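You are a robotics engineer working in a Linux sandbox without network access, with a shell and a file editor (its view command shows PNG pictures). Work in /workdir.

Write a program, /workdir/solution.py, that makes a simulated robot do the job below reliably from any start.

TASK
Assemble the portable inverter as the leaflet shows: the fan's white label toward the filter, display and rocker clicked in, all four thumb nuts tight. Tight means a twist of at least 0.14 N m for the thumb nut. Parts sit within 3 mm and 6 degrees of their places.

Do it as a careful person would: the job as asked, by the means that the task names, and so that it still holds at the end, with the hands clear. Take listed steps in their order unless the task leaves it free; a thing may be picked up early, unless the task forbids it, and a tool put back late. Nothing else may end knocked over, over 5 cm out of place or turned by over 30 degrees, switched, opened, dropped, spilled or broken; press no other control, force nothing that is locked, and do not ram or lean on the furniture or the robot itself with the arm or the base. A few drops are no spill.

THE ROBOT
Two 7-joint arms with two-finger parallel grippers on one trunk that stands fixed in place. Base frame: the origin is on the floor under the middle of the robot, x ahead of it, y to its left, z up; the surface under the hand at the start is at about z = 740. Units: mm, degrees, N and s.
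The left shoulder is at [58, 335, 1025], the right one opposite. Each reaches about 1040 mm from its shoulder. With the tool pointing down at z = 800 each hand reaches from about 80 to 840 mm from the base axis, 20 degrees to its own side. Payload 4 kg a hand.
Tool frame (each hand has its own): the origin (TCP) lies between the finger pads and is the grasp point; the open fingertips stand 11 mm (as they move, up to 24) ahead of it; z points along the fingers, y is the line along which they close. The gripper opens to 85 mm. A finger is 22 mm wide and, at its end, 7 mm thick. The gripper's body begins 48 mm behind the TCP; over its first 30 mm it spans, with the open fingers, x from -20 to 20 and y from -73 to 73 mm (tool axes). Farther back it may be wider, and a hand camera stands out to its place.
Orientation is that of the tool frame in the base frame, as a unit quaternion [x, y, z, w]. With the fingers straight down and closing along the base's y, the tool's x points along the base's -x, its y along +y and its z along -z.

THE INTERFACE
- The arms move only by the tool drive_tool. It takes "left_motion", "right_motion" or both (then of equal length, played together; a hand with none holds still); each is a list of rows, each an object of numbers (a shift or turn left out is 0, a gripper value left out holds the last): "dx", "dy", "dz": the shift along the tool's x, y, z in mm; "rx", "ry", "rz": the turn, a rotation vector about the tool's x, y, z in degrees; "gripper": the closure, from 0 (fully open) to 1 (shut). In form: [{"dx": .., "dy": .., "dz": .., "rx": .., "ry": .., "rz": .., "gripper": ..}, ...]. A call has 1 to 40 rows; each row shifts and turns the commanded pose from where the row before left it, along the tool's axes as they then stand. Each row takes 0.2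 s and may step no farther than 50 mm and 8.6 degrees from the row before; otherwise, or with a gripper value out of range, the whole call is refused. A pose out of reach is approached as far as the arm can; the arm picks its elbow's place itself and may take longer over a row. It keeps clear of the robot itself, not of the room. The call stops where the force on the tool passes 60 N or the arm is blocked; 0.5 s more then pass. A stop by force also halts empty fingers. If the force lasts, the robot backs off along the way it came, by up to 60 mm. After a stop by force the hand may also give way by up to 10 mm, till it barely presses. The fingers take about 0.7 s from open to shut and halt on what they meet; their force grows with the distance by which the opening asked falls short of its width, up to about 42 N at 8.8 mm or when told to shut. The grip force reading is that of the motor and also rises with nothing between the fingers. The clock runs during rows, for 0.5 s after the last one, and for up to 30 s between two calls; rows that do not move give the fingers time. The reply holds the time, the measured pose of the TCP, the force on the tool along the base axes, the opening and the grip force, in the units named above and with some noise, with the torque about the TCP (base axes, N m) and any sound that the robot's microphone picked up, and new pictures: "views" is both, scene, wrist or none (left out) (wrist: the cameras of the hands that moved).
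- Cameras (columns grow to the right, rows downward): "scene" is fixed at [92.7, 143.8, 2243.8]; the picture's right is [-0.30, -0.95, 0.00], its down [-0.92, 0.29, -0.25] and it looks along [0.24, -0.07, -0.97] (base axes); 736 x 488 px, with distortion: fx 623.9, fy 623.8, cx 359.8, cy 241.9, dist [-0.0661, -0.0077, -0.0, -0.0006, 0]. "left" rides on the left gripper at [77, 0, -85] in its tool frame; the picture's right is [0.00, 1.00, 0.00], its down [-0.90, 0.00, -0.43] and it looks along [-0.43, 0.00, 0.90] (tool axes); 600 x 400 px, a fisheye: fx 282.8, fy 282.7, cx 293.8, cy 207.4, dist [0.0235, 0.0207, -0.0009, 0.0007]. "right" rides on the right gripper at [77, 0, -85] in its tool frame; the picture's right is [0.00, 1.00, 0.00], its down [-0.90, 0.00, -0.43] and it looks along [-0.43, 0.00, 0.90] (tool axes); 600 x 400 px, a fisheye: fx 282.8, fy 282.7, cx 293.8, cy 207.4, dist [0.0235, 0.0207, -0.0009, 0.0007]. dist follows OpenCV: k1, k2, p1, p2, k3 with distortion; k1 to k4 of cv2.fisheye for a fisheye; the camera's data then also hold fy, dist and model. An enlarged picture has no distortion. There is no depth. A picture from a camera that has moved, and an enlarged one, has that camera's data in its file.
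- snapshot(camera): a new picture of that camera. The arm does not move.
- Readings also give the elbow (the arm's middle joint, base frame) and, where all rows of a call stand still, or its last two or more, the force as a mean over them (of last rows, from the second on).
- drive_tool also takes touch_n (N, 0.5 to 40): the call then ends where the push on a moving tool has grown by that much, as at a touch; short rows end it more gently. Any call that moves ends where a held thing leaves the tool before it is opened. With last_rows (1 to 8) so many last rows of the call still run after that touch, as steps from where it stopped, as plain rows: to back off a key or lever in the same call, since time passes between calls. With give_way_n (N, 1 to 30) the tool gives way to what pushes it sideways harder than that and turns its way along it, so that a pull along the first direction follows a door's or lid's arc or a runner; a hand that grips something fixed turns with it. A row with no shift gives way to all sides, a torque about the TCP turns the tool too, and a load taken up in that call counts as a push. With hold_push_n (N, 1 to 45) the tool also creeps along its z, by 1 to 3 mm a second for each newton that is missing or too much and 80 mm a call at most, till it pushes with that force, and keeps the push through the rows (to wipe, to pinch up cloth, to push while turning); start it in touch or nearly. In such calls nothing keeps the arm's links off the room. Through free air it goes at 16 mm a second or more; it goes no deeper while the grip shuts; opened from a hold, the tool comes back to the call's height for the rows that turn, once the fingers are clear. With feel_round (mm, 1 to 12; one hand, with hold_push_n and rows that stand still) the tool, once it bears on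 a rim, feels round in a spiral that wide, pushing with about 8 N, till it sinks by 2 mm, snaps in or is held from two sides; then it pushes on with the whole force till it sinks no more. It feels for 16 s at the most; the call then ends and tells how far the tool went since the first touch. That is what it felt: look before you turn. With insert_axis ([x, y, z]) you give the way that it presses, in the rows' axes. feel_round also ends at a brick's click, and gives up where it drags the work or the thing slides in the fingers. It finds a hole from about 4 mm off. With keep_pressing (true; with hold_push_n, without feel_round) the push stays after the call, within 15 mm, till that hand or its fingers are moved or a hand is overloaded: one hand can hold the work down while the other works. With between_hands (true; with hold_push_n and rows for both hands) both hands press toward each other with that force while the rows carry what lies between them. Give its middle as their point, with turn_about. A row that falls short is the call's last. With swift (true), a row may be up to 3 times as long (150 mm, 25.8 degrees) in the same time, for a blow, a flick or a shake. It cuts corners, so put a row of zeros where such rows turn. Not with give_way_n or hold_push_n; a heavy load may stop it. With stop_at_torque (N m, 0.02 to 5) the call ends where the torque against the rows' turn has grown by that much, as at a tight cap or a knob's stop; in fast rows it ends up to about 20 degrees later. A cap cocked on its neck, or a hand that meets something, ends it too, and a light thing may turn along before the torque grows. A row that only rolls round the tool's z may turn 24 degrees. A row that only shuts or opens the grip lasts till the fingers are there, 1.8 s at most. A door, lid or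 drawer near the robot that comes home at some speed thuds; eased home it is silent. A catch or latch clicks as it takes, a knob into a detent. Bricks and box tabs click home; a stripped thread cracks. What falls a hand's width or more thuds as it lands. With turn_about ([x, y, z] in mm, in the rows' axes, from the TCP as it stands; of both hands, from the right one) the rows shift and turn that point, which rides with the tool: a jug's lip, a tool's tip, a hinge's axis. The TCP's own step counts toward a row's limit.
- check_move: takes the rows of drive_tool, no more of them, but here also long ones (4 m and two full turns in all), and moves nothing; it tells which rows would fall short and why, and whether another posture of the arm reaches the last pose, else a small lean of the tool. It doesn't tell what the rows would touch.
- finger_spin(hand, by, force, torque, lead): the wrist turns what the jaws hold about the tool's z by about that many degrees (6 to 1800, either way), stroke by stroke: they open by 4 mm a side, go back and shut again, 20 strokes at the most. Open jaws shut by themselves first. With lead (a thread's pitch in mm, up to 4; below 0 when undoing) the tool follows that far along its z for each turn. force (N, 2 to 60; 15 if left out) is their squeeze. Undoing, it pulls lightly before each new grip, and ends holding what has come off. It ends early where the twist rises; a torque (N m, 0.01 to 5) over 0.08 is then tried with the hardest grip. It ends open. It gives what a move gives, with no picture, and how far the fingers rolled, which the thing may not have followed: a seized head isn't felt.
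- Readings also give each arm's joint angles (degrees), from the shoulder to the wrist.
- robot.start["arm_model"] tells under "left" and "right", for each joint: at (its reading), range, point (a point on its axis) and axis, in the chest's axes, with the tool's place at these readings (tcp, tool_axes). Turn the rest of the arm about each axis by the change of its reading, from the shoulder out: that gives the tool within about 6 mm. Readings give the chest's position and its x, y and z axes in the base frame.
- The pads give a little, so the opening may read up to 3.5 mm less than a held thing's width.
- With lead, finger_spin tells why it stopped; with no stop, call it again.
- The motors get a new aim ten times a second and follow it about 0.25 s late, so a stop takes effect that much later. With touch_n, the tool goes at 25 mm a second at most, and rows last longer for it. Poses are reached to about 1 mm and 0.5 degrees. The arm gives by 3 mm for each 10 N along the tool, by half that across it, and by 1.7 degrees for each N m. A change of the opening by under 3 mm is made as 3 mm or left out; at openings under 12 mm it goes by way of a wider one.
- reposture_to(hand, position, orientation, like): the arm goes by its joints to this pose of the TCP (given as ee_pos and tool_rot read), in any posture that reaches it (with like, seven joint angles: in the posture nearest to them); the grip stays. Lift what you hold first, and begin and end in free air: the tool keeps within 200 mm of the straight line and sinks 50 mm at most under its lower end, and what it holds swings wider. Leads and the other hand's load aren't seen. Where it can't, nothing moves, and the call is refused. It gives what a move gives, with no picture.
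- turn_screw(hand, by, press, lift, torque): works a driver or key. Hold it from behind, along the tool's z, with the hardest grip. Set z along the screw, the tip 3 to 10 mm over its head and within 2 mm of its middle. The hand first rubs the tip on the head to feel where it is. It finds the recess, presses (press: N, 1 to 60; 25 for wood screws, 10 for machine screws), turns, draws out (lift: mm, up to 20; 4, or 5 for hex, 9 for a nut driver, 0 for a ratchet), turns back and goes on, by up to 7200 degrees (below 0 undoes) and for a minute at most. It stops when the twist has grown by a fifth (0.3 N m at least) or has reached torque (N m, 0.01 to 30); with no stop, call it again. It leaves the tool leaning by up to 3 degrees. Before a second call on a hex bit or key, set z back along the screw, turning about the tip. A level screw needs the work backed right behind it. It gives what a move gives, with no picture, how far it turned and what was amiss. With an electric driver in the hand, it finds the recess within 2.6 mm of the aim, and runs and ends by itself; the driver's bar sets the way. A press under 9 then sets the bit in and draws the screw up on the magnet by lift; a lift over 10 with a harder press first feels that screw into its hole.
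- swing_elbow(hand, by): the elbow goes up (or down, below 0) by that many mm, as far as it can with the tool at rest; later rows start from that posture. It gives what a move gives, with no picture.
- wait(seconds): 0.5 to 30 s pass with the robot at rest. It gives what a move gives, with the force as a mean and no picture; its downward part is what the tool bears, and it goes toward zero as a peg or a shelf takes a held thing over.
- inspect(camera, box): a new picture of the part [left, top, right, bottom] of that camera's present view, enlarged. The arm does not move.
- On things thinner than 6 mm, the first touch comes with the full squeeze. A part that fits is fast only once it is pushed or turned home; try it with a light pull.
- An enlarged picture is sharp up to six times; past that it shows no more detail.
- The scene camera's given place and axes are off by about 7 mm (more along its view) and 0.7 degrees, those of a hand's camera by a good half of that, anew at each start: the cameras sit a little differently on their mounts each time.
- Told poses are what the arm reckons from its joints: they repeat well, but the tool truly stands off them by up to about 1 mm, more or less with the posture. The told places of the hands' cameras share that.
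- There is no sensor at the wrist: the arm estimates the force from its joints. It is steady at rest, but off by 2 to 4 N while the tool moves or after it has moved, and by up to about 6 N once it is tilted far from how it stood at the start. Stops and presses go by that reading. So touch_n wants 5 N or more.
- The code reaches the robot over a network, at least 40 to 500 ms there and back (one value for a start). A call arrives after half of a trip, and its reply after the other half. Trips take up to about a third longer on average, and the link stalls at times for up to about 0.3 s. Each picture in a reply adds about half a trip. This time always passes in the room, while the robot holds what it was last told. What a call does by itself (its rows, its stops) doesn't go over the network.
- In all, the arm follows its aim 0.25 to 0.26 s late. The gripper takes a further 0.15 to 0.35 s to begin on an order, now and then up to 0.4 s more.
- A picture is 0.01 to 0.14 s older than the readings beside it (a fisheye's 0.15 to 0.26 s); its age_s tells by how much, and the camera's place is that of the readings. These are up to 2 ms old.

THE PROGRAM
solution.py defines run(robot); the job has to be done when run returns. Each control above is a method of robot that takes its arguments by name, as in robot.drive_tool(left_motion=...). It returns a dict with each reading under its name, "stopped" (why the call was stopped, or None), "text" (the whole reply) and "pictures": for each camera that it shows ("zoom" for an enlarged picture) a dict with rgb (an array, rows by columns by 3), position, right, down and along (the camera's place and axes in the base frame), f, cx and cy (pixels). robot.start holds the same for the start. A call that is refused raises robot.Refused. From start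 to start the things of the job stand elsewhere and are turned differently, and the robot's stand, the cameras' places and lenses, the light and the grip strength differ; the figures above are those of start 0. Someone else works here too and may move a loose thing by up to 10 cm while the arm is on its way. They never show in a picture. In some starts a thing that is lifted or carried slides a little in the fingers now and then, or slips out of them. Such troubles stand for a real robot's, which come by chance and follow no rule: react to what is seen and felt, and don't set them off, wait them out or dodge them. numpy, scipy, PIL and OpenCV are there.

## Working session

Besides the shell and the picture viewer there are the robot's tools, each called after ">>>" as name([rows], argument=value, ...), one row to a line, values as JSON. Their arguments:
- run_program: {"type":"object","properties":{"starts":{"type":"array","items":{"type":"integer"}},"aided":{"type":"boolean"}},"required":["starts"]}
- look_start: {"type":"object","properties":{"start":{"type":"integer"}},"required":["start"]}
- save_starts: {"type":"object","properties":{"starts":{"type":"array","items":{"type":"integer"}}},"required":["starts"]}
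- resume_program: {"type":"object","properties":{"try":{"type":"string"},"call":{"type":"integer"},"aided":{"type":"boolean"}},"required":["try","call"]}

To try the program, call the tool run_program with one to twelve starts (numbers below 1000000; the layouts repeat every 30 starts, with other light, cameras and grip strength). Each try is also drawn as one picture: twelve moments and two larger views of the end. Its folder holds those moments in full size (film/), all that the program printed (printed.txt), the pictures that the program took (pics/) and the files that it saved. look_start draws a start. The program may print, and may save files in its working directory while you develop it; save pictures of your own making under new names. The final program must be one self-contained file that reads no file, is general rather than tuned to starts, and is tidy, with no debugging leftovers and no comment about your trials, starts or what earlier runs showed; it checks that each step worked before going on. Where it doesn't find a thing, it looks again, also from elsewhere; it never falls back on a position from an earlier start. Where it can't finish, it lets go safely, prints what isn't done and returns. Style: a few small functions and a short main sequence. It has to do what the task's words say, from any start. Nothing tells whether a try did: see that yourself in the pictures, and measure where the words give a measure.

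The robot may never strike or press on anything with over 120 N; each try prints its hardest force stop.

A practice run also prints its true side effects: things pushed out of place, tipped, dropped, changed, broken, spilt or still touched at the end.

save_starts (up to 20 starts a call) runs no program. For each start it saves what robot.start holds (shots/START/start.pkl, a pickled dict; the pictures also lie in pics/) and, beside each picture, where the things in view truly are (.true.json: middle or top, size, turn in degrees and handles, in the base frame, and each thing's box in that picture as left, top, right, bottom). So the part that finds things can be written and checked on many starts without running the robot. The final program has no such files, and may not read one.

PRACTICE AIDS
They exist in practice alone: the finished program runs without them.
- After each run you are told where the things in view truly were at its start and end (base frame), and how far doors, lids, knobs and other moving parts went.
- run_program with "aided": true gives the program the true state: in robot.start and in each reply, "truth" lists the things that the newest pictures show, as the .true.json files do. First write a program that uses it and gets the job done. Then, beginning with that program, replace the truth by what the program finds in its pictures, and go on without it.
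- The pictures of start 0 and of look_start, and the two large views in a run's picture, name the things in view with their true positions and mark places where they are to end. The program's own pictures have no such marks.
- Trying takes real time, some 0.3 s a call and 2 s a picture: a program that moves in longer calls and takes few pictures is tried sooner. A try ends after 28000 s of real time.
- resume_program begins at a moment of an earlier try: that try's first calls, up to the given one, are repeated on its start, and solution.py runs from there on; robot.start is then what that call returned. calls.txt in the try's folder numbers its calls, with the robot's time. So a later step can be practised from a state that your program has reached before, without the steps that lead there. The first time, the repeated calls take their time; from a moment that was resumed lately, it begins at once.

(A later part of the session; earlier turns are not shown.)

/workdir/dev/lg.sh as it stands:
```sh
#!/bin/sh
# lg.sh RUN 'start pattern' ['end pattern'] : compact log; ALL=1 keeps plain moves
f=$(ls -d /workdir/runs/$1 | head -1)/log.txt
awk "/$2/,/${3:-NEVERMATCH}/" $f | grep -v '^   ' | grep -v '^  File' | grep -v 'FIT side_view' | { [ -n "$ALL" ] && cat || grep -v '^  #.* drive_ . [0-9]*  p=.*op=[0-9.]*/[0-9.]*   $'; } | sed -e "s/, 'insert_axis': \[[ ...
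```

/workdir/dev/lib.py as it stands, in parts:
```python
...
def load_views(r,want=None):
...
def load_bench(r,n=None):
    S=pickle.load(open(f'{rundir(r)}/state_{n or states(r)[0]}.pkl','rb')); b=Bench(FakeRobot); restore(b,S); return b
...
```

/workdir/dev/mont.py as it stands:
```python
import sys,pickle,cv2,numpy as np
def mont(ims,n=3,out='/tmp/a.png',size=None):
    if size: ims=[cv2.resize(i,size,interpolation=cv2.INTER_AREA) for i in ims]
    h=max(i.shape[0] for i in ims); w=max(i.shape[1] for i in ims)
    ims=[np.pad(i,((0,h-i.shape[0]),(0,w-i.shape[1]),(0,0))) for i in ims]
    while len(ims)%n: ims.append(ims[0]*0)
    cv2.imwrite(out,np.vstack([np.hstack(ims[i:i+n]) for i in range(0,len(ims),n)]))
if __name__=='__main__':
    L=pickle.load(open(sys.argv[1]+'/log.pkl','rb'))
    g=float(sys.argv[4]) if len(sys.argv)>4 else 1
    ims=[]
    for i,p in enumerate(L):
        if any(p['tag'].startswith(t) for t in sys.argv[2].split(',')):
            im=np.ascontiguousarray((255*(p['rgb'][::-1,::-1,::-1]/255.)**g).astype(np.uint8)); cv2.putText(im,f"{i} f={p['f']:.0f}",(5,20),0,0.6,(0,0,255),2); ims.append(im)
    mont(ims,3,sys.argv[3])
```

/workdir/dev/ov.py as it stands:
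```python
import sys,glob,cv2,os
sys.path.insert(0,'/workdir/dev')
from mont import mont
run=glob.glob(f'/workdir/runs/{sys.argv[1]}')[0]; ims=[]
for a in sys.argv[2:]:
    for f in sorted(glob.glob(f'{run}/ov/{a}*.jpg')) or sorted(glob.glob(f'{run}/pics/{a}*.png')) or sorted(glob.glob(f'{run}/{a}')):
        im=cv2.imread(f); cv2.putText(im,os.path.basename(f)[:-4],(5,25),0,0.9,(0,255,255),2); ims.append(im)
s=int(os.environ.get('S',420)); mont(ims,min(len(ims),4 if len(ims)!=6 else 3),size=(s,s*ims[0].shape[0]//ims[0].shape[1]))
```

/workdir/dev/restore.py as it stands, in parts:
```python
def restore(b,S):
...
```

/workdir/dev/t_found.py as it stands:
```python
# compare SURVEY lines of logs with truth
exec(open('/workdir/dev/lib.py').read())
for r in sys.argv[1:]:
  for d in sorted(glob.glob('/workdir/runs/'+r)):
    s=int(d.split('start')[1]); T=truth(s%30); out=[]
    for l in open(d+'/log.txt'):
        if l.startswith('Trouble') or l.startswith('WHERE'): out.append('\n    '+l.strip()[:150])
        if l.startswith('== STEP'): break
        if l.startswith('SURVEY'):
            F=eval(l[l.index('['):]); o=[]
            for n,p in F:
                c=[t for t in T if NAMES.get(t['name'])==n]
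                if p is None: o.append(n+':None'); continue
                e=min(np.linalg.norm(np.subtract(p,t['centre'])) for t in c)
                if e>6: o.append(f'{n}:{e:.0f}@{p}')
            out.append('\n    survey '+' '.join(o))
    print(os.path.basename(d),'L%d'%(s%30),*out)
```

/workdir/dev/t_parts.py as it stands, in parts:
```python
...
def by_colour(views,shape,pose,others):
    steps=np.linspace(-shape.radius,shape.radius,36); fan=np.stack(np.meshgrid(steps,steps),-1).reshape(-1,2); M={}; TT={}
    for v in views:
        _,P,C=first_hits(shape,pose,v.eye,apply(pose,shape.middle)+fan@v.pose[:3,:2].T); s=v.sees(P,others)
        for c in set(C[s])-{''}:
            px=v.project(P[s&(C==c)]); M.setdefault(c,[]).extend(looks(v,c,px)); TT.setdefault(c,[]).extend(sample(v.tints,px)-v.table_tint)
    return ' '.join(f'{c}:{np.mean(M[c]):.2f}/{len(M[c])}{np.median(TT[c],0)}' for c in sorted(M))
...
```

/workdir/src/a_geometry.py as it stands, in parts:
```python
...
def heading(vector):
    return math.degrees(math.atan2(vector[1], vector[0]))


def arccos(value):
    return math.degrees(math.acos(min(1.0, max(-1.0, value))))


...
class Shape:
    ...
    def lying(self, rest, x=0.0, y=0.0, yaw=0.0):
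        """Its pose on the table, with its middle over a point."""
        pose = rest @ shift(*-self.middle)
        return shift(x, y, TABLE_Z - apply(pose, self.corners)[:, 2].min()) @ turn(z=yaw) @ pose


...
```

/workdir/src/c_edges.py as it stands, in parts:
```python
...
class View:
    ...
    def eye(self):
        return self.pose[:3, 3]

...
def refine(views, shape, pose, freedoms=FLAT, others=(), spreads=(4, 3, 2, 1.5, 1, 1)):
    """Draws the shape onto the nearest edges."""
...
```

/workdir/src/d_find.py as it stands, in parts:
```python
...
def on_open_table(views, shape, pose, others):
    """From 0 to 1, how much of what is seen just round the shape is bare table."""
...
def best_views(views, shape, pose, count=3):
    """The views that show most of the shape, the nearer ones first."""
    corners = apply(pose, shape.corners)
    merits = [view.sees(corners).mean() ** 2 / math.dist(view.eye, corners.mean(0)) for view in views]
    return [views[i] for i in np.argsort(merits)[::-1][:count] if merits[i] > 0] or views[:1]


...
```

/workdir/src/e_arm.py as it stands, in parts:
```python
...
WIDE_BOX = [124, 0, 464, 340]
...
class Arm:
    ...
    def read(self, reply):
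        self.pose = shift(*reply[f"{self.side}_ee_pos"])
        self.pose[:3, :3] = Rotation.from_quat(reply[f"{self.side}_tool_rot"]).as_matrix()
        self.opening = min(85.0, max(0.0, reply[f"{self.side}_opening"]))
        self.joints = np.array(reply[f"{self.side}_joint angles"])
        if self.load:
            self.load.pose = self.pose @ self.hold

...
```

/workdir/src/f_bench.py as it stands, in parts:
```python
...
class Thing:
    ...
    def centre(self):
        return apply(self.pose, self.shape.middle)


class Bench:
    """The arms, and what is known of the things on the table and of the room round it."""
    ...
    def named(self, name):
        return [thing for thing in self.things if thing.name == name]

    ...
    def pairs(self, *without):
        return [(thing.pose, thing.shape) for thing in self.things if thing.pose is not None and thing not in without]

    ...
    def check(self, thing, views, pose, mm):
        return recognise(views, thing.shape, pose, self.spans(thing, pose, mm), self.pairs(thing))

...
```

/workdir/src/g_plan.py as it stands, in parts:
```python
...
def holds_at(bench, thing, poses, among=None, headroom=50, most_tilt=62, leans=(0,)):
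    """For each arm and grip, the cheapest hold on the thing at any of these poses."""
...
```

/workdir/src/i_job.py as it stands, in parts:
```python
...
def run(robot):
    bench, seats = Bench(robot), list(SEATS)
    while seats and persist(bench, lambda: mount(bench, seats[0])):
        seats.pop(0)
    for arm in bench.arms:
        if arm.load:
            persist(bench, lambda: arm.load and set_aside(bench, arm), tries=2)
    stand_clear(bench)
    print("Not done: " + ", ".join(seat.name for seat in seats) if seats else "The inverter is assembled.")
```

>>> run_program(starts=[141,142,146,148,149,137])

```text
start 141: the program ran to its end; ended at 298 s after 92 calls; force stops 0; side effects: none; picture: runs/016_start141/film.png
truly, at the start (base frame, mm): inverter chassis middle [658.0, 13.0, 786.0], turned -119.0 degrees; board rail middle [423.0, 20.0, 749.0], turned -100.0 degrees; board rail middle [492.0, 62.0, 749.0], turned 101.0 degrees; tested circuit board middle [518.0, 333.0, 764.0], turned -168.0 degrees; case fan middle [486.0, -118.0, 770.0], turned -79.0 degrees; air filter middle [705.0, -231.0, 777.0], turned -92.0 degrees; louvred end plate middle [772.0, -281.0, 769.0], turned -130.0 degrees; outlet end plate middle [707.0, -179.0, 785.0], turned -92.0 degrees; inverter cover middle [658.0, 313.0, 795.0], turned -93.0 degrees; thumb nut middle [584.0, -442.0, 746.0], turned -179.0 degrees; thumb nut middle [520.0, -266.0, 746.0], turned 89.0 degrees; thumb nut middle [554.0, -385.0, 746.0], turned -129.0 degrees; thumb nut middle [495.0, -351.0, 746.0], turned -83.0 degrees; display module middle [577.0, -221.0, 749.0], turned 110.0 degrees; power rocker middle [498.0, -485.0, 751.0], turned 69.0 degrees; plate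 stand middle [705.0, -231.0, 758.0], turned -92.0 degrees
truly, at the end (base frame, mm): inverter chassis middle [649.0, 12.0, 786.0], turned -112.0 degrees; board rail middle [423.0, 20.0, 749.0], turned -100.0 degrees; board rail middle [492.0, 62.0, 749.0], turned 101.0 degrees; tested circuit board middle [518.0, 333.0, 764.0], turned -168.0 degrees; case fan middle [486.0, -118.0, 770.0], turned -79.0 degrees; air filter middle [705.0, -231.0, 777.0], turned -92.0 degrees; louvred end plate middle [772.0, -281.0, 769.0], turned -130.0 degrees; outlet end plate middle [707.0, -179.0, 785.0], turned -92.0 degrees; inverter cover middle [658.0, 313.0, 795.0], turned -93.0 degrees; thumb nut middle [584.0, -442.0, 746.0], turned -179.0 degrees; thumb nut middle [520.0, -266.0, 746.0], turned 89.0 degrees; thumb nut middle [554.0, -385.0, 746.0], turned -129.0 degrees; thumb nut middle [495.0, -351.0, 746.0], turned -83.0 degrees; display module middle [577.0, -221.0, 749.0], turned 110.0 degrees; power rocker middle [498.0, -485.0, 751.0], turned 69.0 degrees; plate stand middle [705.0, -231.0, 758.0], turned -92.0 degrees
  ^^^^^^^^^^^^^^^^^^^^^^^^^^^^^^^^
SystemError: survey only

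start 142: the program ran to its end; ended at 219 s after 100 calls; force stops 0; side effects: none; picture: runs/016_start142/film.png
truly, at the start (base frame, mm): inverter chassis middle [694.0, 166.0, 786.0], turned -75.0 degrees; board rail middle [555.0, 152.0, 749.0], turned -101.0 degrees; board rail middle [475.0, 90.0, 749.0], turned -83.0 degrees; tested circuit board middle [518.0, 401.0, 764.0], turned -171.0 degrees; case fan middle [517.0, -112.0, 770.0], turned -100.0 degrees; air filter middle [694.0, -125.0, 777.0], turned -90.0 degrees; louvred end plate middle [534.0, -376.0, 750.0], turned -148.0 degrees; outlet end plate middle [694.0, -74.0, 785.0], turned -90.0 degrees; inverter cover middle [739.0, 495.0, 795.0], turned -96.0 degrees; thumb nut middle [595.0, -100.0, 746.0], turned 72.0 degrees; thumb nut middle [534.0, -169.0, 746.0], turned 92.0 degrees; thumb nut middle [610.0, -252.0, 746.0], turned 143.0 degrees; thumb nut middle [603.0, -200.0, 746.0], turned -114.0 degrees; display module middle [668.0, -338.0, 749.0], turned 170.0 degrees; power rocker middle [788.0, -51.0, 751.0], turned 131.0 degrees; plate stand middle [694.0, -125.0, 758.0], turned -90.0 degrees
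truly, at the end (base frame, mm): inverter chassis middle [654.0, 183.0, 786.0], turned -90.0 degrees; board rail middle [555.0, 152.0, 749.0], turned -101.0 degrees; board rail middle [475.0, 90.0, 749.0], turned -83.0 degrees; tested circuit board middle [518.0, 401.0, 764.0], turned -171.0 degrees; case fan middle [517.0, -112.0, 770.0], turned -100.0 degrees; air filter middle [694.0, -125.0, 777.0], turned -90.0 degrees; louvred end plate middle [534.0, -376.0, 750.0], turned -148.0 degrees; outlet end plate middle [694.0, -74.0, 785.0], turned -90.0 degrees; inverter cover middle [739.0, 495.0, 795.0], turned -96.0 degrees; thumb nut middle [595.0, -100.0, 746.0], turned 72.0 degrees; thumb nut middle [534.0, -169.0, 746.0], turned 92.0 degrees; thumb nut middle [610.0, -252.0, 746.0], turned 143.0 degrees; thumb nut middle [603.0, -200.0, 746.0], turned -114.0 degrees; display module middle [668.0, -338.0, 749.0], turned 170.0 degrees; power rocker middle [788.0, -51.0, 751.0], turned 131.0 degrees; plate stand middle [694.0, -125.0, 758.0], turned -90.0 degrees
  ^^^^^^^^^^^^^^^^^^^^^^^^^^^^^^^^
SystemError: survey only

start 146: the program ran to its end; ended at 175 s after 77 calls; force stops 0; side effects: none; picture: runs/016_start146/film.png
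truly, at the start (base frame, mm): inverter chassis middle [653.0, 146.0, 786.0], turned -99.0 degrees; board rail middle [767.0, 65.0, 749.0], turned 84.0 degrees; board rail middle [482.0, 201.0, 749.0], turned -150.0 degrees; tested circuit board middle [513.0, 429.0, 764.0], turned -33.0 degrees; case fan middle [610.0, -47.0, 770.0], turned -90.0 degrees; air filter middle [661.0, -197.0, 777.0], turned -111.0 degrees; louvred end plate middle [618.0, -281.0, 747.0], turned -90.0 degrees; outlet end plate middle [679.0, -149.0, 785.0], turned -111.0 degrees; inverter cover middle [694.0, 439.0, 795.0], turned -83.0 degrees; thumb nut middle [544.0, -79.0, 746.0], turned 61.0 degrees; thumb nut middle [471.0, -28.0, 746.0], turned -156.0 degrees; thumb nut middle [632.0, -375.0, 746.0], turned 97.0 degrees; thumb nut middle [541.0, -244.0, 746.0], turned -38.0 degrees; display module middle [525.0, -405.0, 749.0], turned -125.0 degrees; power rocker middle [531.0, 43.0, 751.0], turned 1.0 degrees; plate stand middle [661.0, -197.0, 758.0], turned -111.0 degrees
truly, at the end (base frame, mm): inverter chassis middle [653.0, 146.0, 786.0], turned -99.0 degrees; board rail middle [767.0, 65.0, 749.0], turned 84.0 degrees; board rail middle [482.0, 201.0, 749.0], turned -150.0 degrees; tested circuit board middle [513.0, 429.0, 764.0], turned -33.0 degrees; case fan middle [610.0, -47.0, 770.0], turned -90.0 degrees; air filter middle [661.0, -197.0, 777.0], turned -111.0 degrees; louvred end plate middle [618.0, -281.0, 747.0], turned -90.0 degrees; outlet end plate middle [679.0, -149.0, 785.0], turned -111.0 degrees; inverter cover middle [694.0, 439.0, 795.0], turned -83.0 degrees; thumb nut middle [544.0, -79.0, 746.0], turned 61.0 degrees; thumb nut middle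 [471.0, -28.0, 746.0], turned -156.0 degrees; thumb nut middle [632.0, -375.0, 746.0], turned 97.0 degrees; thumb nut middle [541.0, -244.0, 746.0], turned -38.0 degrees; display module middle [525.0, -405.0, 749.0], turned -125.0 degrees; power rocker middle [531.0, 43.0, 751.0], turned 1.0 degrees; plate stand middle [661.0, -197.0, 758.0], turned -111.0 degrees
  ^^^^^^^^^^^^^^^^^^^^^^^^^^^^^^^^
SystemError: survey only

start 148: the program ran to its end; ended at 70 s after 40 calls; force stops 0; side effects: none; picture: runs/016_start148/film.png
truly, at the start (base frame, mm): inverter chassis middle [479.0, 77.0, 786.0], turned -92.0 degrees; board rail middle [364.0, 91.0, 749.0], turned -87.0 degrees; board rail middle [300.0, 1.0, 749.0], turned 102.0 degrees; tested circuit board middle [358.0, 366.0, 764.0], turned 178.0 degrees; case fan middle [320.0, -123.0, 770.0], turned -113.0 degrees; air filter middle [558.0, -173.0, 777.0], turned -97.0 degrees; louvred end plate middle [348.0, -223.0, 750.0], turned 90.0 degrees; outlet end plate middle [564.0, -122.0, 785.0], turned -97.0 degrees; inverter cover middle [523.0, 373.0, 795.0], turned -77.0 degrees; thumb nut middle [527.0, -294.0, 746.0], turned -23.0 degrees; thumb nut middle [445.0, -269.0, 746.0], turned 51.0 degrees; thumb nut middle [296.0, -348.0, 746.0], turned -123.0 degrees; thumb nut middle [456.0, -110.0, 746.0], turned 59.0 degrees; display module middle [418.0, -354.0, 749.0], turned 41.0 degrees; power rocker middle [590.0, 0.0, 751.0], turned -22.0 degrees; plate stand middle [558.0, -173.0, 758.0], turned -97.0 degrees
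truly, at the end (base frame, mm): inverter chassis middle [479.0, 77.0, 786.0], turned -92.0 degrees; board rail middle [364.0, 91.0, 749.0], turned -87.0 degrees; board rail middle [300.0, 1.0, 749.0], turned 102.0 degrees; tested circuit board middle [358.0, 366.0, 764.0], turned 178.0 degrees; case fan middle [320.0, -123.0, 770.0], turned -113.0 degrees; air filter middle [558.0, -173.0, 777.0], turned -97.0 degrees; louvred end plate middle [348.0, -223.0, 750.0], turned 90.0 degrees; outlet end plate middle [564.0, -122.0, 785.0], turned -97.0 degrees; inverter cover middle [523.0, 373.0, 795.0], turned -77.0 degrees; thumb nut middle [527.0, -294.0, 746.0], turned -23.0 degrees; thumb nut middle [445.0, -269.0, 746.0], turned 51.0 degrees; thumb nut middle [296.0, -348.0, 746.0], turned -123.0 degrees; thumb nut middle [456.0, -110.0, 746.0], turned 59.0 degrees; display module middle [418.0, -354.0, 749.0], turned 41.0 degrees; power rocker middle [590.0, 0.0, 751.0], turned -22.0 degrees; plate stand middle [558.0, -173.0, 758.0], turned -97.0 degrees
  ^^^^^^^^^^^^^^^^^^^^^^^^^^^^^^^^
SystemError: survey only

start 149: the program ran to its end; ended at 73 s after 40 calls; force stops 0; side effects: none; picture: runs/016_start149/film.png
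truly, at the start (base frame, mm): inverter chassis middle [560.0, 100.0, 786.0], turned -80.0 degrees; board rail middle [407.0, 64.0, 749.0], turned -85.0 degrees; board rail middle [359.0, 60.0, 749.0], turned 92.0 degrees; tested circuit board middle [399.0, 413.0, 764.0], turned -26.0 degrees; case fan middle [385.0, -58.0, 770.0], turned -97.0 degrees; air filter middle [603.0, -216.0, 777.0], turned -84.0 degrees; louvred end plate middle [588.0, -394.0, 750.0], turned -107.0 degrees; outlet end plate middle [598.0, -165.0, 785.0], turned -84.0 degrees; inverter cover middle [677.0, 443.0, 795.0], turned 47.0 degrees; thumb nut middle [441.0, -298.0, 746.0], turned 115.0 degrees; thumb nut middle [376.0, -397.0, 746.0], turned 84.0 degrees; thumb nut middle [579.0, -80.0, 746.0], turned 5.0 degrees; thumb nut middle [521.0, -81.0, 746.0], turned 96.0 degrees; display module middle [379.0, -324.0, 749.0], turned 169.0 degrees; power rocker middle [379.0, -239.0, 751.0], turned 55.0 degrees; plate stand middle [603.0, -216.0, 758.0], turned -84.0 degrees
truly, at the end (base frame, mm): inverter chassis middle [560.0, 100.0, 786.0], turned -80.0 degrees; board rail middle [407.0, 64.0, 749.0], turned -85.0 degrees; board rail middle [359.0, 60.0, 749.0], turned 92.0 degrees; tested circuit board middle [399.0, 413.0, 764.0], turned -26.0 degrees; case fan middle [385.0, -58.0, 770.0], turned -97.0 degrees; air filter middle [603.0, -216.0, 777.0], turned -84.0 degrees; louvred end plate middle [588.0, -394.0, 750.0], turned -107.0 degrees; outlet end plate middle [598.0, -165.0, 785.0], turned -84.0 degrees; inverter cover middle [677.0, 443.0, 795.0], turned 47.0 degrees; thumb nut middle [441.0, -298.0, 746.0], turned 115.0 degrees; thumb nut middle [376.0,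 -397.0, 746.0], turned 84.0 degrees; thumb nut middle [579.0, -80.0, 746.0], turned 5.0 degrees; thumb nut middle [521.0, -81.0, 746.0], turned 96.0 degrees; display module middle [379.0, -324.0, 749.0], turned 169.0 degrees; power rocker middle [379.0, -239.0, 751.0], turned 55.0 degrees; plate stand middle [603.0, -216.0, 758.0], turned -84.0 degrees
  ^^^^^^^^^^^^^^^^^^^^^^^^^^^^^^^^
SystemError: survey only

start 137: the program ran to its end; ended at 163 s after 75 calls; force stops 0; side effects: none; picture: runs/016_start137/film.png
truly, at the start (base frame, mm): inverter chassis middle [502.0, 98.0, 786.0], turned 86.0 degrees; board rail middle [339.0, 142.0, 749.0], turned -57.0 degrees; board rail middle [324.0, -39.0, 749.0], turned 105.0 degrees; tested circuit board middle [384.0, 440.0, 764.0], turned 10.0 degrees; case fan middle [426.0, -72.0, 770.0], turned -83.0 degrees; air filter middle [553.0, -164.0, 777.0], turned -82.0 degrees; louvred end plate middle [412.0, -183.0, 744.0], turned -159.0 degrees; outlet end plate middle [547.0, -113.0, 785.0], turned -82.0 degrees; inverter cover middle [529.0, 456.0, 795.0], turned -99.0 degrees; thumb nut middle [371.0, -154.0, 746.0], turned 78.0 degrees; thumb nut middle [372.0, -232.0, 746.0], turned -81.0 degrees; thumb nut middle [401.0, -314.0, 746.0], turned 162.0 degrees; thumb nut middle [598.0, -282.0, 746.0], turned 153.0 degrees; display module middle [326.0, -390.0, 749.0], turned -14.0 degrees; power rocker middle [618.0, 36.0, 751.0], turned 2.0 degrees; plate stand middle [553.0, -164.0, 758.0], turned -82.0 degrees
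truly, at the end (base frame, mm): inverter chassis middle [502.0, 98.0, 786.0], turned 86.0 degrees; board rail middle [339.0, 142.0, 749.0], turned -57.0 degrees; board rail middle [324.0, -39.0, 749.0], turned 105.0 degrees; tested circuit board middle [384.0, 440.0, 764.0], turned 10.0 degrees; case fan middle [426.0, -72.0, 770.0], turned -83.0 degrees; air filter middle [553.0, -164.0, 777.0], turned -82.0 degrees; louvred end plate middle [412.0, -183.0, 744.0], turned -159.0 degrees; outlet end plate middle [547.0, -113.0, 785.0], turned -82.0 degrees; inverter cover middle [529.0, 456.0, 795.0], turned -99.0 degrees; thumb nut middle [371.0, -154.0, 746.0], turned 78.0 degrees; thumb nut middle [372.0, -232.0, 746.0], turned -81.0 degrees; thumb nut middle [401.0, -314.0, 746.0], turned 162.0 degrees; thumb nut middle [598.0, -282.0, 746.0], turned 153.0 degrees; display module middle [326.0, -390.0, 749.0], turned -14.0 degrees; power rocker middle [618.0, 36.0, 751.0], turned 2.0 degrees; plate stand middle [553.0, -164.0, 758.0], turned -82.0 degrees
  ^^^^^^^^^^^^^^^^^^^^^^^^^^^^^^^^
SystemError: survey only
```

```bash
cd /workdir && python dev/t_found.py '016*' | tr '\n' ' ' | sed 's/ 01/\n01/g' | sed 's/  */ /g'; echo; ALL=1 dev/lg.sh '016*141' 'STEP 0' | head -24; ls runs/016_start141/pics/*zoom.png | xargs -n1 basename | tr '\n' ' '; python dev/ov.py 016_start141 '04[5-9]' '05[0-2]'
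```

```text
016_start137 L17 survey louvre:None nut:None survey nut:None survey nut:None survey nut:None
016_start141 L21 survey board:None louvre:None survey louvre:None survey louvre:None survey louvre:None
016_start142 L22 survey survey 
016_start146 L26 survey louvre:None rail:None survey rail:None survey rail:None survey rail:None
016_start148 L28 survey survey 
016_start149 L29 survey survey 
== STEP 0 rail call=76 t=235.5 real=307 cpu=141
 #77 t=279.0 repost l p=[483.6, 311.1, 1077.3] F=[1.9, -0.1, 0.0] op=85.1/0.1 [-17 9 1 98 -30 69 -93] 
 #78 t=281.8 repost r p=[558.6, -67.8, 890.4] F=[-1.1, -1.6, 0.0] op=85.1/0.0 [ 27 42 0 74 0 64 124] 
 FIT refit chassis v[80] s=0.78 c=0.98 n=[603] d=[-0.12 -0.75 0. 0. 0. -0.03]
 #81 t=285.1 drive_ r 1 p=[558.9, -68.2, 891.0] F=[-0.5, -1.5, 0.1] op=23.8/0.0 
 #82 t=286.2 drive_ r 2 p=[557.6, -67.2, 856.3] F=[-0.8, -2.2, 0.3] op=23.8/0.1 
 FIT refit chassis v[84] s=0.76 c=0.98 n=[488] d=[ 0.38 -0.05 0. 0. 0. 0.1 ]
 #85 t=288.7 drive_ r 1 p=[558.0, -68.1, 853.1] F=[-1.2, -1.7, 0.2] op=23.8/0.1 
 #86 t=290.8 drive_ r 7 T8.0 p=[558.1, -68.0, 828.1] F=[-1.4, -1.1, -0.1] op=23.8/0.0 
 #87 t=292.2 drive_ r 1 p=[558.3, -67.8, 828.2] F=[-1.4, -0.8, -0.3] op=13.9/37.4 
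 #88 t=294.2 drive_ r 7 T20 p=[559.4, -80.1, 828.2] F=[-0.9, -0.7, -0.8] op=14.5/39.4 
 #89 t=295.5 drive_ r 1 p=[559.4, -80.1, 828.2] F=[-1.1, -1.2, -0.7] op=24.1/0.1 
 #90 t=296.8 drive_ r 3 p=[559.5, -79.6, 856.3] F=[-1.7, -0.5, -0.3] op=24.1/0.0 
 FIT refit chassis v[92] s=0.79 c=0.98 n=[514] d=[ 4.58 9.29 -0.03 -0.01 -0.01 -4.73]
Traceback (most recent call last):
SystemError: survey only
== END call=92 t=297.9 real=347 cpu=142
006_zoom.png 010_zoom.png 013_zoom.png 017_zoom.png 021_zoom.png 023_zoom.png 025_zoom.png 030_zoom.png 034_zoom.png 037_zoom.png 041_zoom.png 045_zoom.png 047_zoom.png 049_zoom.png 055_zoom.png 059_zoom.png 065_zoom.png 069_zoom.png 075_zoom.png 078_zoom.png 081_zoom.png 086_zoom.png 089_zoom.png 092_zoom.png 098_zoom.png 102_zoom.png 111_zoom.png 
```

View /tmp/a.png

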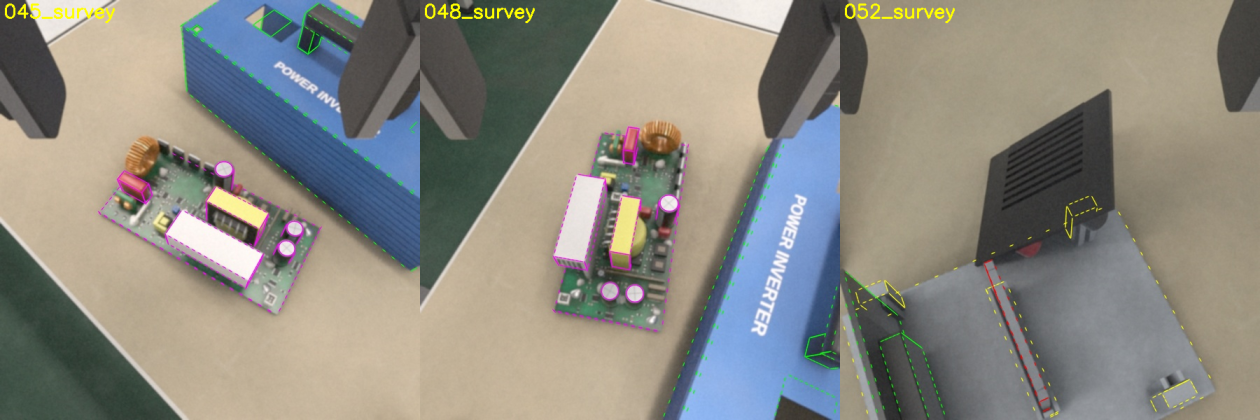

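```bash
cd /workdir && for s in 137 141 142 146 148 149; do cp $(ls runs/016_start$s/state_*.pkl | head -1) dev/states/L$(printf %02d $((s%30))).pkl; done
export OMP_NUM_THREADS=1 OPENBLAS_NUM_THREADS=1; (python dev/t_plan.py '?[0-4]' > /tmp/p1 & python dev/t_plan.py '?[5-9]' > /tmp/p2; wait); cat /tmp/p1 /tmp/p2 | sed -E 's/  [a-z]+ \[[lr] w[0-9]+ t(0|15) e[0-9]+ > t(0|15) e[0-9]+ j-?[0-9]+\]( {2}|The)/  \3/g; s/  [a-z]+ \[[lr] w[0-9]+ t(0|15) e[0-9]+ > t(0|15) e[0-9]+ j-?[0-9]+\]( {2}|The)/  \3/g; s/ j-?[0-9]+//g; s/ +/ /g; s/The inverter is assembled./OK/; s/nut \[r w22 t[0-9]+ e[0-9]+ > t[0-9]+ e[0-9]+\] \[l w22 t0 e[0-9]+ > t0 e[0-9]+\]/NR/g' | cut -c1-400; python dev/ov.py 016_start146 '0[0-3]*survey'
```

```text
L00 !! left unreachable row [378.81 1.43 888.67] ['persist', '<lambda>', 'mount', 'mount', 'fetch', 'pick_up', 'take_hold', 'reach_for', 'move_to', 'feel_to']
 !! left unreachable row [377.55 -4.19 871.88] ['persist', '<lambda>', 'mount', 'mount', 'fetch', 'pick_up', 'take_hold', 'reach_for', 'move_to', 'feel_to']
 !! left unreachable row [376.29 -9.81 855.09] ['persist', '<lambda>', 'mount', 'mount', 'fetch', 'pick_up', 'take_hold', 'reach_for', 'move_to', 'feel_to']
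 !! left unreachable row [375.03 -15.43 838.31] ['persist', '<lambda>', 'mount', 'mount', 'fetch', 'pick_up', 'take_hold', 'reach_for', 'move_to', 'feel_to']
 !! left unreachable row [373.77 -21.06 821.52] ['persist', '<lambda>', 'mount', 'mount', 'fetch', 'pick_up', 'take_hold', 'reach_for', 'move_to', 'feel_to']
 !! left unreachable row [372.52 -26.68 804.73] ['persist', '<lambda>', 'mount', 'mount', 'fetch', 'pick_up', 'take_hold', 'reach_for', 'move_to', 'feel_to']
 !! left unreachable row [371.26 -32.3 787.94] ['persist', '<lambda>', 'mount', 'mount', 'fetch', 'pick_up', 'take_hold', 'reach_for', 'move_to', 'feel_to']
 !! left unreachable row [373.09 -31.24 785.82] ['persist', '<lambda>', 'mount', 'mount', 'fetch', 'pick_up', 'take_hold', 'reach_for', 'move_to', 'feel_to']
 !! left unreachable row [375.28 -29.97 783.3 ] ['persist', '<lambda>', 'mount', 'mount', 'fetch', 'pick_up', 'take_hold', 'reach_for', 'feel_to']
 !! left unreachable row [377.47 -28.71 780.77] ['persist', '<lambda>', 'mount', 'mount', 'fetch', 'pick_up', 'take_hold', 'reach_for', 'feel_to']
 [l w58 t45 e99 > t45 e86] NR OK
L01 louvre [r w58 t4 e43 > t0 e85] [l w58 t45 e112 > t45 e62] display [r w46 t15 e96 > t15 e68] [r w32 t0 e88 > t0 e62] NR OK
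L02 louvre [r w14 t39 e45 > t45 e103] nut [l w22 t30 e26 > t30 e105] [r w22 t0 e101 > t0 e86] OK
L03 louvre [r w58 t38 e94 > t45 e71] OK
L04 louvre [r w58 t1 e96 [l w2 t49 e94 > t42 e117 air] > t0 e47] NROK
L10 louvre [r w58 t0 e113 [l w2 t53 e111 > t42 e117 air] > t15 e67] OK
L11 louvre [r w58 t5 e87 [l w2 t49 e94 > t42 e117 air] > t0 e66] NR NROK
L12 railTrouble: no hand gets at the rail and its place
Not done: rail, rail, fan, filter, board, outlet, louvre, cover, display, rocker, nut, nut, nut, nut
L13 louvre [r w76 t5 e41 > t0 e86] [r w58 t30 e108 > t60 e83] display [l w32 t30 e97 > t30 e73] nutTrouble: no hand gets at the nut and its place
Not done: nut, nut, nut
L14 louvre [r w58 t1 e134 > t0 e89] !! right unreachable row [407.7 24.26 883.87] ['persist', '<lambda>', 'mount', 'mount', 'fetch', 'pick_up', 'take_hold', 'reach_for', 'move_to', 'feel_to']
 !! right unreachable row [407.7 24.26 867.88] ['persist', '<lambda>', 'mount', 'mount', 'fetch', 'pick_up', 'take_hold', 'reach_for', 'move_to', 'feel_to']
 !! right unreachable row [407.7 24.26 851.89] ['persist', '<lambda>', 'mount', 'mount', 'fetch', 'pick_up', 'take_hold', 'reach_for', 'move_to', 'feel_to']
 !! right unreachable row [407.7 24.26 835.9 ] ['persist', '<lambda>', 'mount', 'mount', 'fetch', 'pick_up', 'take_hold', 'reach_for', 'move_to', 'feel_to']
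 !! right unreachable row [407.7 24.26 819.92] ['persist', '<lambda>', 'mount', 'mount', 'fetch', 'pick_up', 'take_hold', 'reach_for', 'move_to', 'feel_to']
 !! right unreachable row [407.7 24.26 803.93] ['persist', '<lambda>', 'mount', 'mount', 'fetch', 'pick_up', 'take_hold', 'reach_for', 'move_to', 'feel_to']
 !! right unreachable row [407.7 24.26 787.94] ['persist', '<lambda>', 'mount', 'mount', 'fetch', 'pick_up', 'take_hold', 'reach_for', 'move_to', 'feel_to']
 !! right unreachable row [408.76 26.09 785.82] ['persist', '<lambda>', 'mount', 'mount', 'fetch', 'pick_up', 'take_hold', 'reach_for', 'move_to', 'feel_to']
 !! right unreachable row [410.03 28.28 783.3 ] ['persist', '<lambda>', 'mount', 'mount', 'fetch', 'pick_up', 'take_hold', 'reach_for', 'feel_to']
 !! right unreachable row [411.29 30.47 780.77] ['persist', '<lambda>', 'mount', 'mount', 'fetch', 'pick_up', 'take_hold', 'reach_for', 'feel_to']
 !! right unreachable row [412.55 32.65 778.25] ['persist', '<lambda>', 'mount', 'mount', 'fetch', 'pick_up', 'take_hold', 'reach_for', 'feel_to']
 [r w58 t45 e133 > t45 e87] display [r w46 t15 e105 > t15 e96] [l w32 t0 e104 > t0 e89] NR NROK
L20 louvre [r w58 t36 e123 > t60 e99] NR NROK
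L21 rail [r w14 t0 e78 > t0 e80] [l w16 t0 e93 > t0 e38] outlet [r w2 t30 e93 > t30 e41] louvreTrouble: the louvre is not in sight
Not done: louvre, cover, display, rocker, nut, nut, nut, nut
L22 rail [l w14 t0 e53 > t0 e53] [l w16 t0 e89 > t0 e54] outlet [r w2 t45 e100 [l w76 t40 e116 > t50 e88 air] > t0 e83] [r w76 t30 e99 [l w2 t78 e94 > t51 e110 air] > t0 e68] louvre [r w14 t1 e107 > t0 e85] !! right unreachable row [470.26 -29.3 871.37] ['persist', '<lambda>', 'mount', 'mount', 'fetch', 'pick_up', 'take_hold', 'reach_for', 'move_to', 'feel_to']
 !! right unreachable row [470.26 -29.3 854.69] ['persist', '<lambda>', 'mount', 'mount', 'fetch', 'pick_up', 'take_hold', 'reach_for', 'move_to', 'feel_to']
 !! right unreachable row [470.26 -29.3 838. ] ['persist', '<lambda>', 'mount', 'mount', 'fetch', 'pick_up', 'take_hold', 'reach_for', 'move_to', 'feel_to']
 !! right unreachable row [470.26 -29.3 821.32] ['persist', '<lambda>', 'mount', 'mount', 'fetch', 'pick_up', 'take_hold', 'reach_for', 'move_to', 'feel_to']
 !! right unreachable row [470.26 -29.3 804.63] ['persist', '<lambda>', 'mount', 'mount', 'fetch', 'pick_up', 'take_hold', 'reach_for', 'move_to', 'feel_to']
 !! right unreachable row [470.26 -29.3 787.94] ['persist', '<lambda>', 'mount', 'mount', 'fetch', 'pick_up', 'take_hold', 'reach_for', 'move_to', 'feel_to']
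 !! right unreachable row [472.09 -28.24 785.82] ['persist', '<lambda>', 'mount', 'mount', 'fetch', 'pick_up', 'take_hold', 'reach_for', 'move_to', 'feel_to']
 !! right unreachable row [474.28 -26.97 783.3 ] ['persist', '<lambda>', 'mount', 'mount', 'fetch', 'pick_up', 'take_hold', 'reach_for', 'feel_to']
 [r w58 t45 e132 > t45 e69] display [r w32 t45 e121 > t45 e40]Trouble: no hand gets onto the display
Not done: display, rocker, nut, nut, nut, nut
L23 rail [l w14 t0 e72 > t0 e72] [l w16 t0 e92 > t0 e40] louvre [r w58 t30 e132 > t60 e87] display [r w32 t30 e103 > t30 e46]Trouble: no hand gets onto the display
Not done: display, rocker, nut, nut, nut, nut
L24 louvre [r w58 t15 e69 [l w2 t47 e94 > t60 e110 air] > t0 e75] NROK
L05 rail [l w14 t0 e46 > t0 e58] [l w16 t0 e100 > t0 e63] louvre [r w58 t1 e111 > t0 e92] [r w58 t30 e113 > t60 e67] NR NROK
L06 louvre [r w76 t32 e131 [l w2 t78 e95 > t51 e110 air] > t0 e69] nut [r w22 t15 e126 > t15 e120] [r w22 t0 e104 > t0 e97] NROK
L07 louvre [r w58 t7 e98 [l w2 t49 e94 > t42 e117 air] > t0 e74] rocker [r w24 t30 e106 > t30 e87] NR NROK
L08 rail [l w14 t0 e36 > t0 e55] [l w16 t0 e104 > t0 e75] louvre [r w58 t1 e89 [l w2 t49 e94 > t42 e117 air] > t0 e89] rocker [r w24 t30 e114 > t30 e79] NR NROK
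L09 louvre [r w58 t1 e104 [l w2 t49 e94 > t42 e117 air] > t0 e72] NR nut [r w22 t15 e86 > t15 e87] [r w22 t0 e97 > t0 e74]OK
L15 louvre [r w14 t38 e87 > t45 e112] nut [r w22 t15 e130 > t15 e108] [r w22 t0 e106 > t0 e96] NROK
L16 louvre [l w58 t29 e95 > t60 e98] NR OK
L17 louvre [r w76 t33 e98 [l w2 t78 e95 > t51 e110 air] > t0 e100] display [r w46 t30 e131 > t30 e125] [l w32 t0 e105 > t0 e84] rocker [l w32 t16 e78 > t15 e101] NR nutTrouble: the nut is not in sight
Not done: nut
L18 filter [r w4 t30 e41 > t30 e37]Trouble: no hand gets onto the filter
Not done: filter, board, outlet, louvre, cover, display, rocker, nut, nut, nut, nut
L19 louvre [r w58 t30 e38 > t60 e88] NR NROK
L25 louvre [r w58 t0 e70 > t0 e106] [r w58 t30 e124 > t60 e92] OK
L26 railTrouble: no hand gets at the rail and its place
Not done: rail, rail, fan, filter, board, outlet, louvre, cover, display, rocker, nut, nut, nut, nut
L27 railTrouble: no hand gets at the rail and its place
Not done: rail, fan, filter, board, outlet, louvre, cover, display, rocker, nut, nut, nut, nut
L28 louvre [r w58 t45 e102 > t45 e115] NROK
L29 louvre [r w58 t1 e90 > t0 e97] [r w58 t30 e102 > t60 e78] NROK
```

View /tmp/a.png

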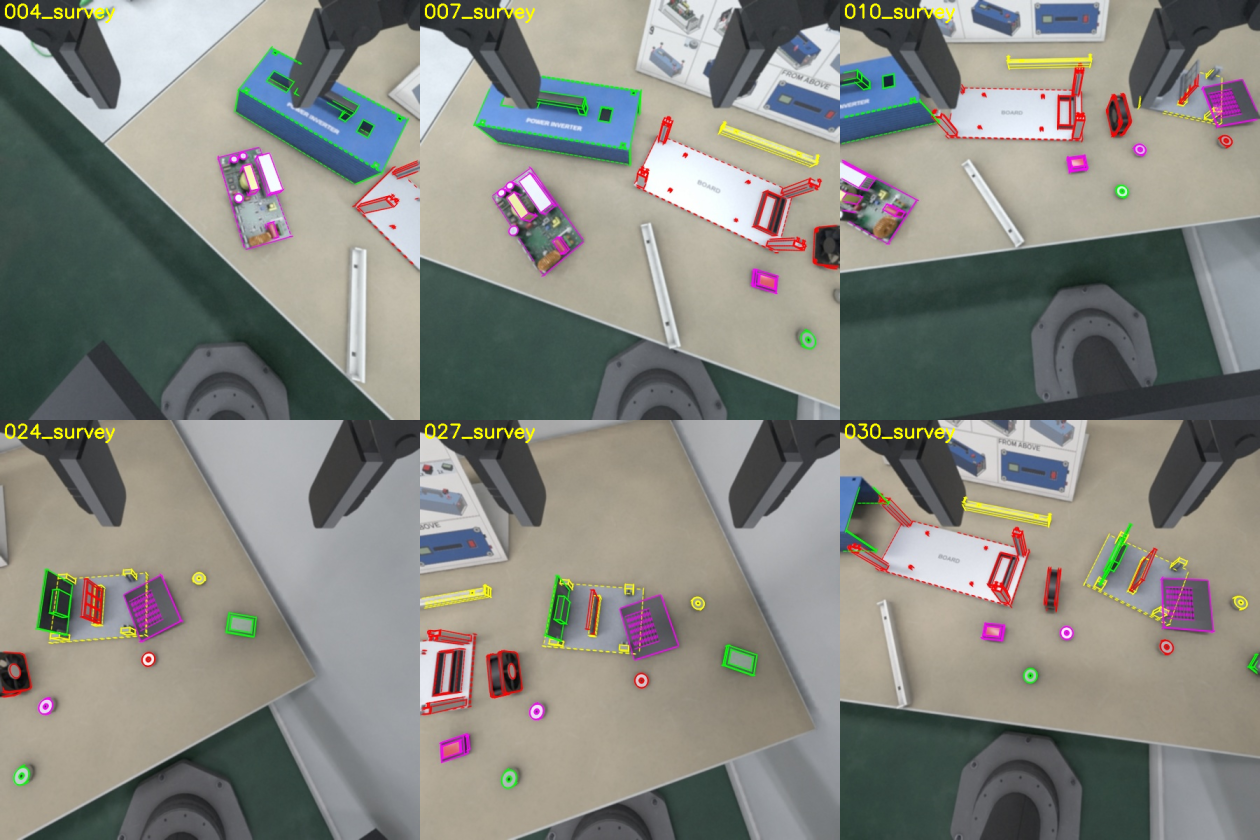

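```bash
cd /workdir && grep 'check rail' runs/016_start146/log.txt | head -12 | tr '\n' ' '; echo; cat > /tmp/t.py <<'E'
exec(open('/workdir/dev/t_parts.py').read().split('for name in')[0])
r='016_start146'; V=list(load_views(r,lambda m:m['box']==WIDE_BOX).values())[:6]; b=load_bench(r); t=[t for t in b.named('rail') if t.pose is None][0]
pose=t.shape.lying(np.eye(4),482,201,-150); f=b.check(t,V,pose,5); W=best_views(V,t.shape,pose); o=b.pairs(t)
print(f.support,refine(W,t.shape,f.pose,others=o).support,on_open_table(W,t.shape,f.pose,o)); [print(by_colour([v],t.shape,f.pose,o)) for v in V]
for L,name in((12,'rail'),(26,'rail'),(27,'rail'),(13,'nut')):
    b=Bench(FakeRobot); restore(b,pickle.load(open(f'/workdir/dev/states/L{L}.pkl','rb'))); t=max((t for t in b.named(name) if t.pose is not None),key=lambda t:t.centre[0])
    B=b.room[0][1].boxes[1::2]; print(L,t.centre,heading(t.pose[:,0]),'chassis',b.chassis.centre,heading(b.chassis.pose[:,0]),'edge',[(int(x[0,1]),int(x[0,0])) for x in B if abs(x[0,1]-t.centre[1])<150])
    for leans in((0,),(5,-5),(10,-10),(15,-15)):
        print(leans,[(h.arm.side,round(arccos(-(h.pose@h.grip.pose)[2,2])),round(h.cost,1)) for h in holds_at(b,t,[t.pose],leans=leans).values()][:6],end=' | no room: ')
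        R=b.room; b.room=[]; print([(h.arm.side,round(arccos(-(h.pose@h.grip.pose)[2,2])),round(h.cost,1)) for h in holds_at(b,t,[t.pose],leans=leans).values()][:6]); b.room=R
E
python /tmp/t.py
```

```text
   check rail [767.  64. 749.] 0.58    check rail [767.  64. 749.] 0.58    check rail [767.  67. 749.] 0.56    check rail [764.  36. 749.] 0.38    check rail [485. 705. 749.] 0.33    check rail [545. 703. 749.] 0.23    check rail [719. 702. 749.] 0.31    check rail [545. 703. 749.] 0.26    check rail [485. 705. 749.] 0.33    check rail [545. 703. 749.] 0.23    check rail [719. 702. 749.] 0.31    check rail [545. 703. 749.] 0.26 
0.6338430862464494 0.7796399708992404 0.6543386632943675
pale:0.93/196[ 0.26 -0.2  -0.03]
pale:0.98/125[ 0.27 -0.2  -0.04]
pale:0.99/119[ 0.34 -0.2  -0.04]


pale:0.74/148[ 0.27 -0.17 -0.03]
12 [783.64  22.99 748.88] -90.0207201251932 chassis [629.94  20.07 785.5 ] -82.82331313995688 edge [(-120, 818), (-60, 824), (0, 830), (60, 836), (120, 842)]
(0,) [] | no room: [('right', 45, np.float64(11.3)), ('left', 45, np.float64(8.3)), ('left', 45, np.float64(8.3)), ('left', 45, np.float64(9.5)), ('left', 45, np.float64(9.5)), ('left', 45, np.float64(13.1))]
(5, -5) [] | no room: [('right', 30, np.float64(10.0)), ('right', 30, np.float64(10.0)), ('right', 45, np.float64(10.5)), ('right', 30, np.float64(10.8)), ('right', 30, np.float64(10.8)), ('right', 45, np.float64(12.6))]
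(10, -10) [] | no room: []
(15, -15) [] | no room: []
26 [766.8   64.58 748.88] 84.20097784071554 chassis [653.12 145.5  785.5 ] -98.57181973985166 edge [(-60, 812), (-30, 815), (0, 818), (30, 824), (60, 827), (90, 830), (120, 833), (150, 836), (180, 839), (210, 845)]
(0,) [] | no room: [('right', 45, np.float64(6.9)), ('right', 45, np.float64(6.9)), ('right', 45, np.float64(9.2)), ('right', 45, np.float64(9.2)), ('right', 30, np.float64(7.7)), ('right', 30, np.float64(7.7))]
(5, -5) [] | no room: [('right', 45, np.float64(13.4)), ('right', 30, np.float64(13.1)), ('right', 30, np.float64(13.1)), ('right', 45, np.float64(13.6)), ('right', 30, np.float64(13.7)), ('right', 30, np.float64(13.7))]
(10, -10) [] | no room: []
(15, -15) [] | no room: []
27 [684.13  27.23 748.88] 92.97055360062616 chassis [573.31  34.75 785.5 ] 84.38670372625053 edge [(-120, 725), (-60, 722), (0, 722), (60, 722), (120, 722)]
(0,) [] | no room: [('right', 45, np.float64(6.5)), ('right', 30, np.float64(2.8)), ('right', 15, np.float64(1.0)), ('right', 0, np.float64(2.8)), ('right', 0, np.float64(2.8)), ('right', 15, np.float64(1.0))]
(5, -5) [] | no room: [('right', 30, np.float64(7.8)), ('right', 15, np.float64(6.0)), ('right', 0, np.float64(5.0)), ('right', 0, np.float64(5.0)), ('right', 15, np.float64(6.0)), ('right', 30, np.float64(7.8))]
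(10, -10) [] | no room: []
(15, -15) [] | no room: []
13 [736.78 103.09 746.5 ] 71.9481961589625 chassis [631.47 148.31 785.5 ] -93.0156685801229 edge [(0, 797), (60, 794), (120, 794), (180, 794), (240, 794)]
(0,) [('right', 30, np.float64(5.5)), ('right', 30, np.float64(5.8)), ('right', 30, np.float64(5.5)), ('right', 30, np.float64(5.8)), ('right', 45, np.float64(7.3)), ('left', 30, np.float64(2.8))] | no room: [('right', 30, np.float64(5.5)), ('right', 30, np.float64(5.8)), ('right', 15, np.float64(3.6)), ('right', 30, np.float64(5.5)), ('right', 30, np.float64(5.8)), ('right', 45, np.float64(7.3))]
(5, -5) [('right', 30, np.float64(9.1)), ('right', 30, np.float64(11.3)), ('right', 15, np.float64(9.5)), ('right', 30, np.float64(9.1)), ('right', 30, np.float64(10.5)), ('right', 45, np.float64(11.9))] | no room: [('right', 30, np.float64(9.1)), ('right', 30, np.float64(11.3)), ('right', 15, np.float64(12.2)), ('right', 15, np.float64(9.5)), ('right', 15, np.float64(7.9)), ('right', 15, np.float64(8.2))]
(10, -10) [('right', 45, np.float64(18.4)), ('left', 45, np.float64(21.0))] | no room: [('right', 45, np.float64(18.4)), ('left', 45, np.float64(15.2)), ('left', 45, np.float64(15.2)), ('left', 45, np.float64(21.0))]
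(15, -15) [] | no room: []
```

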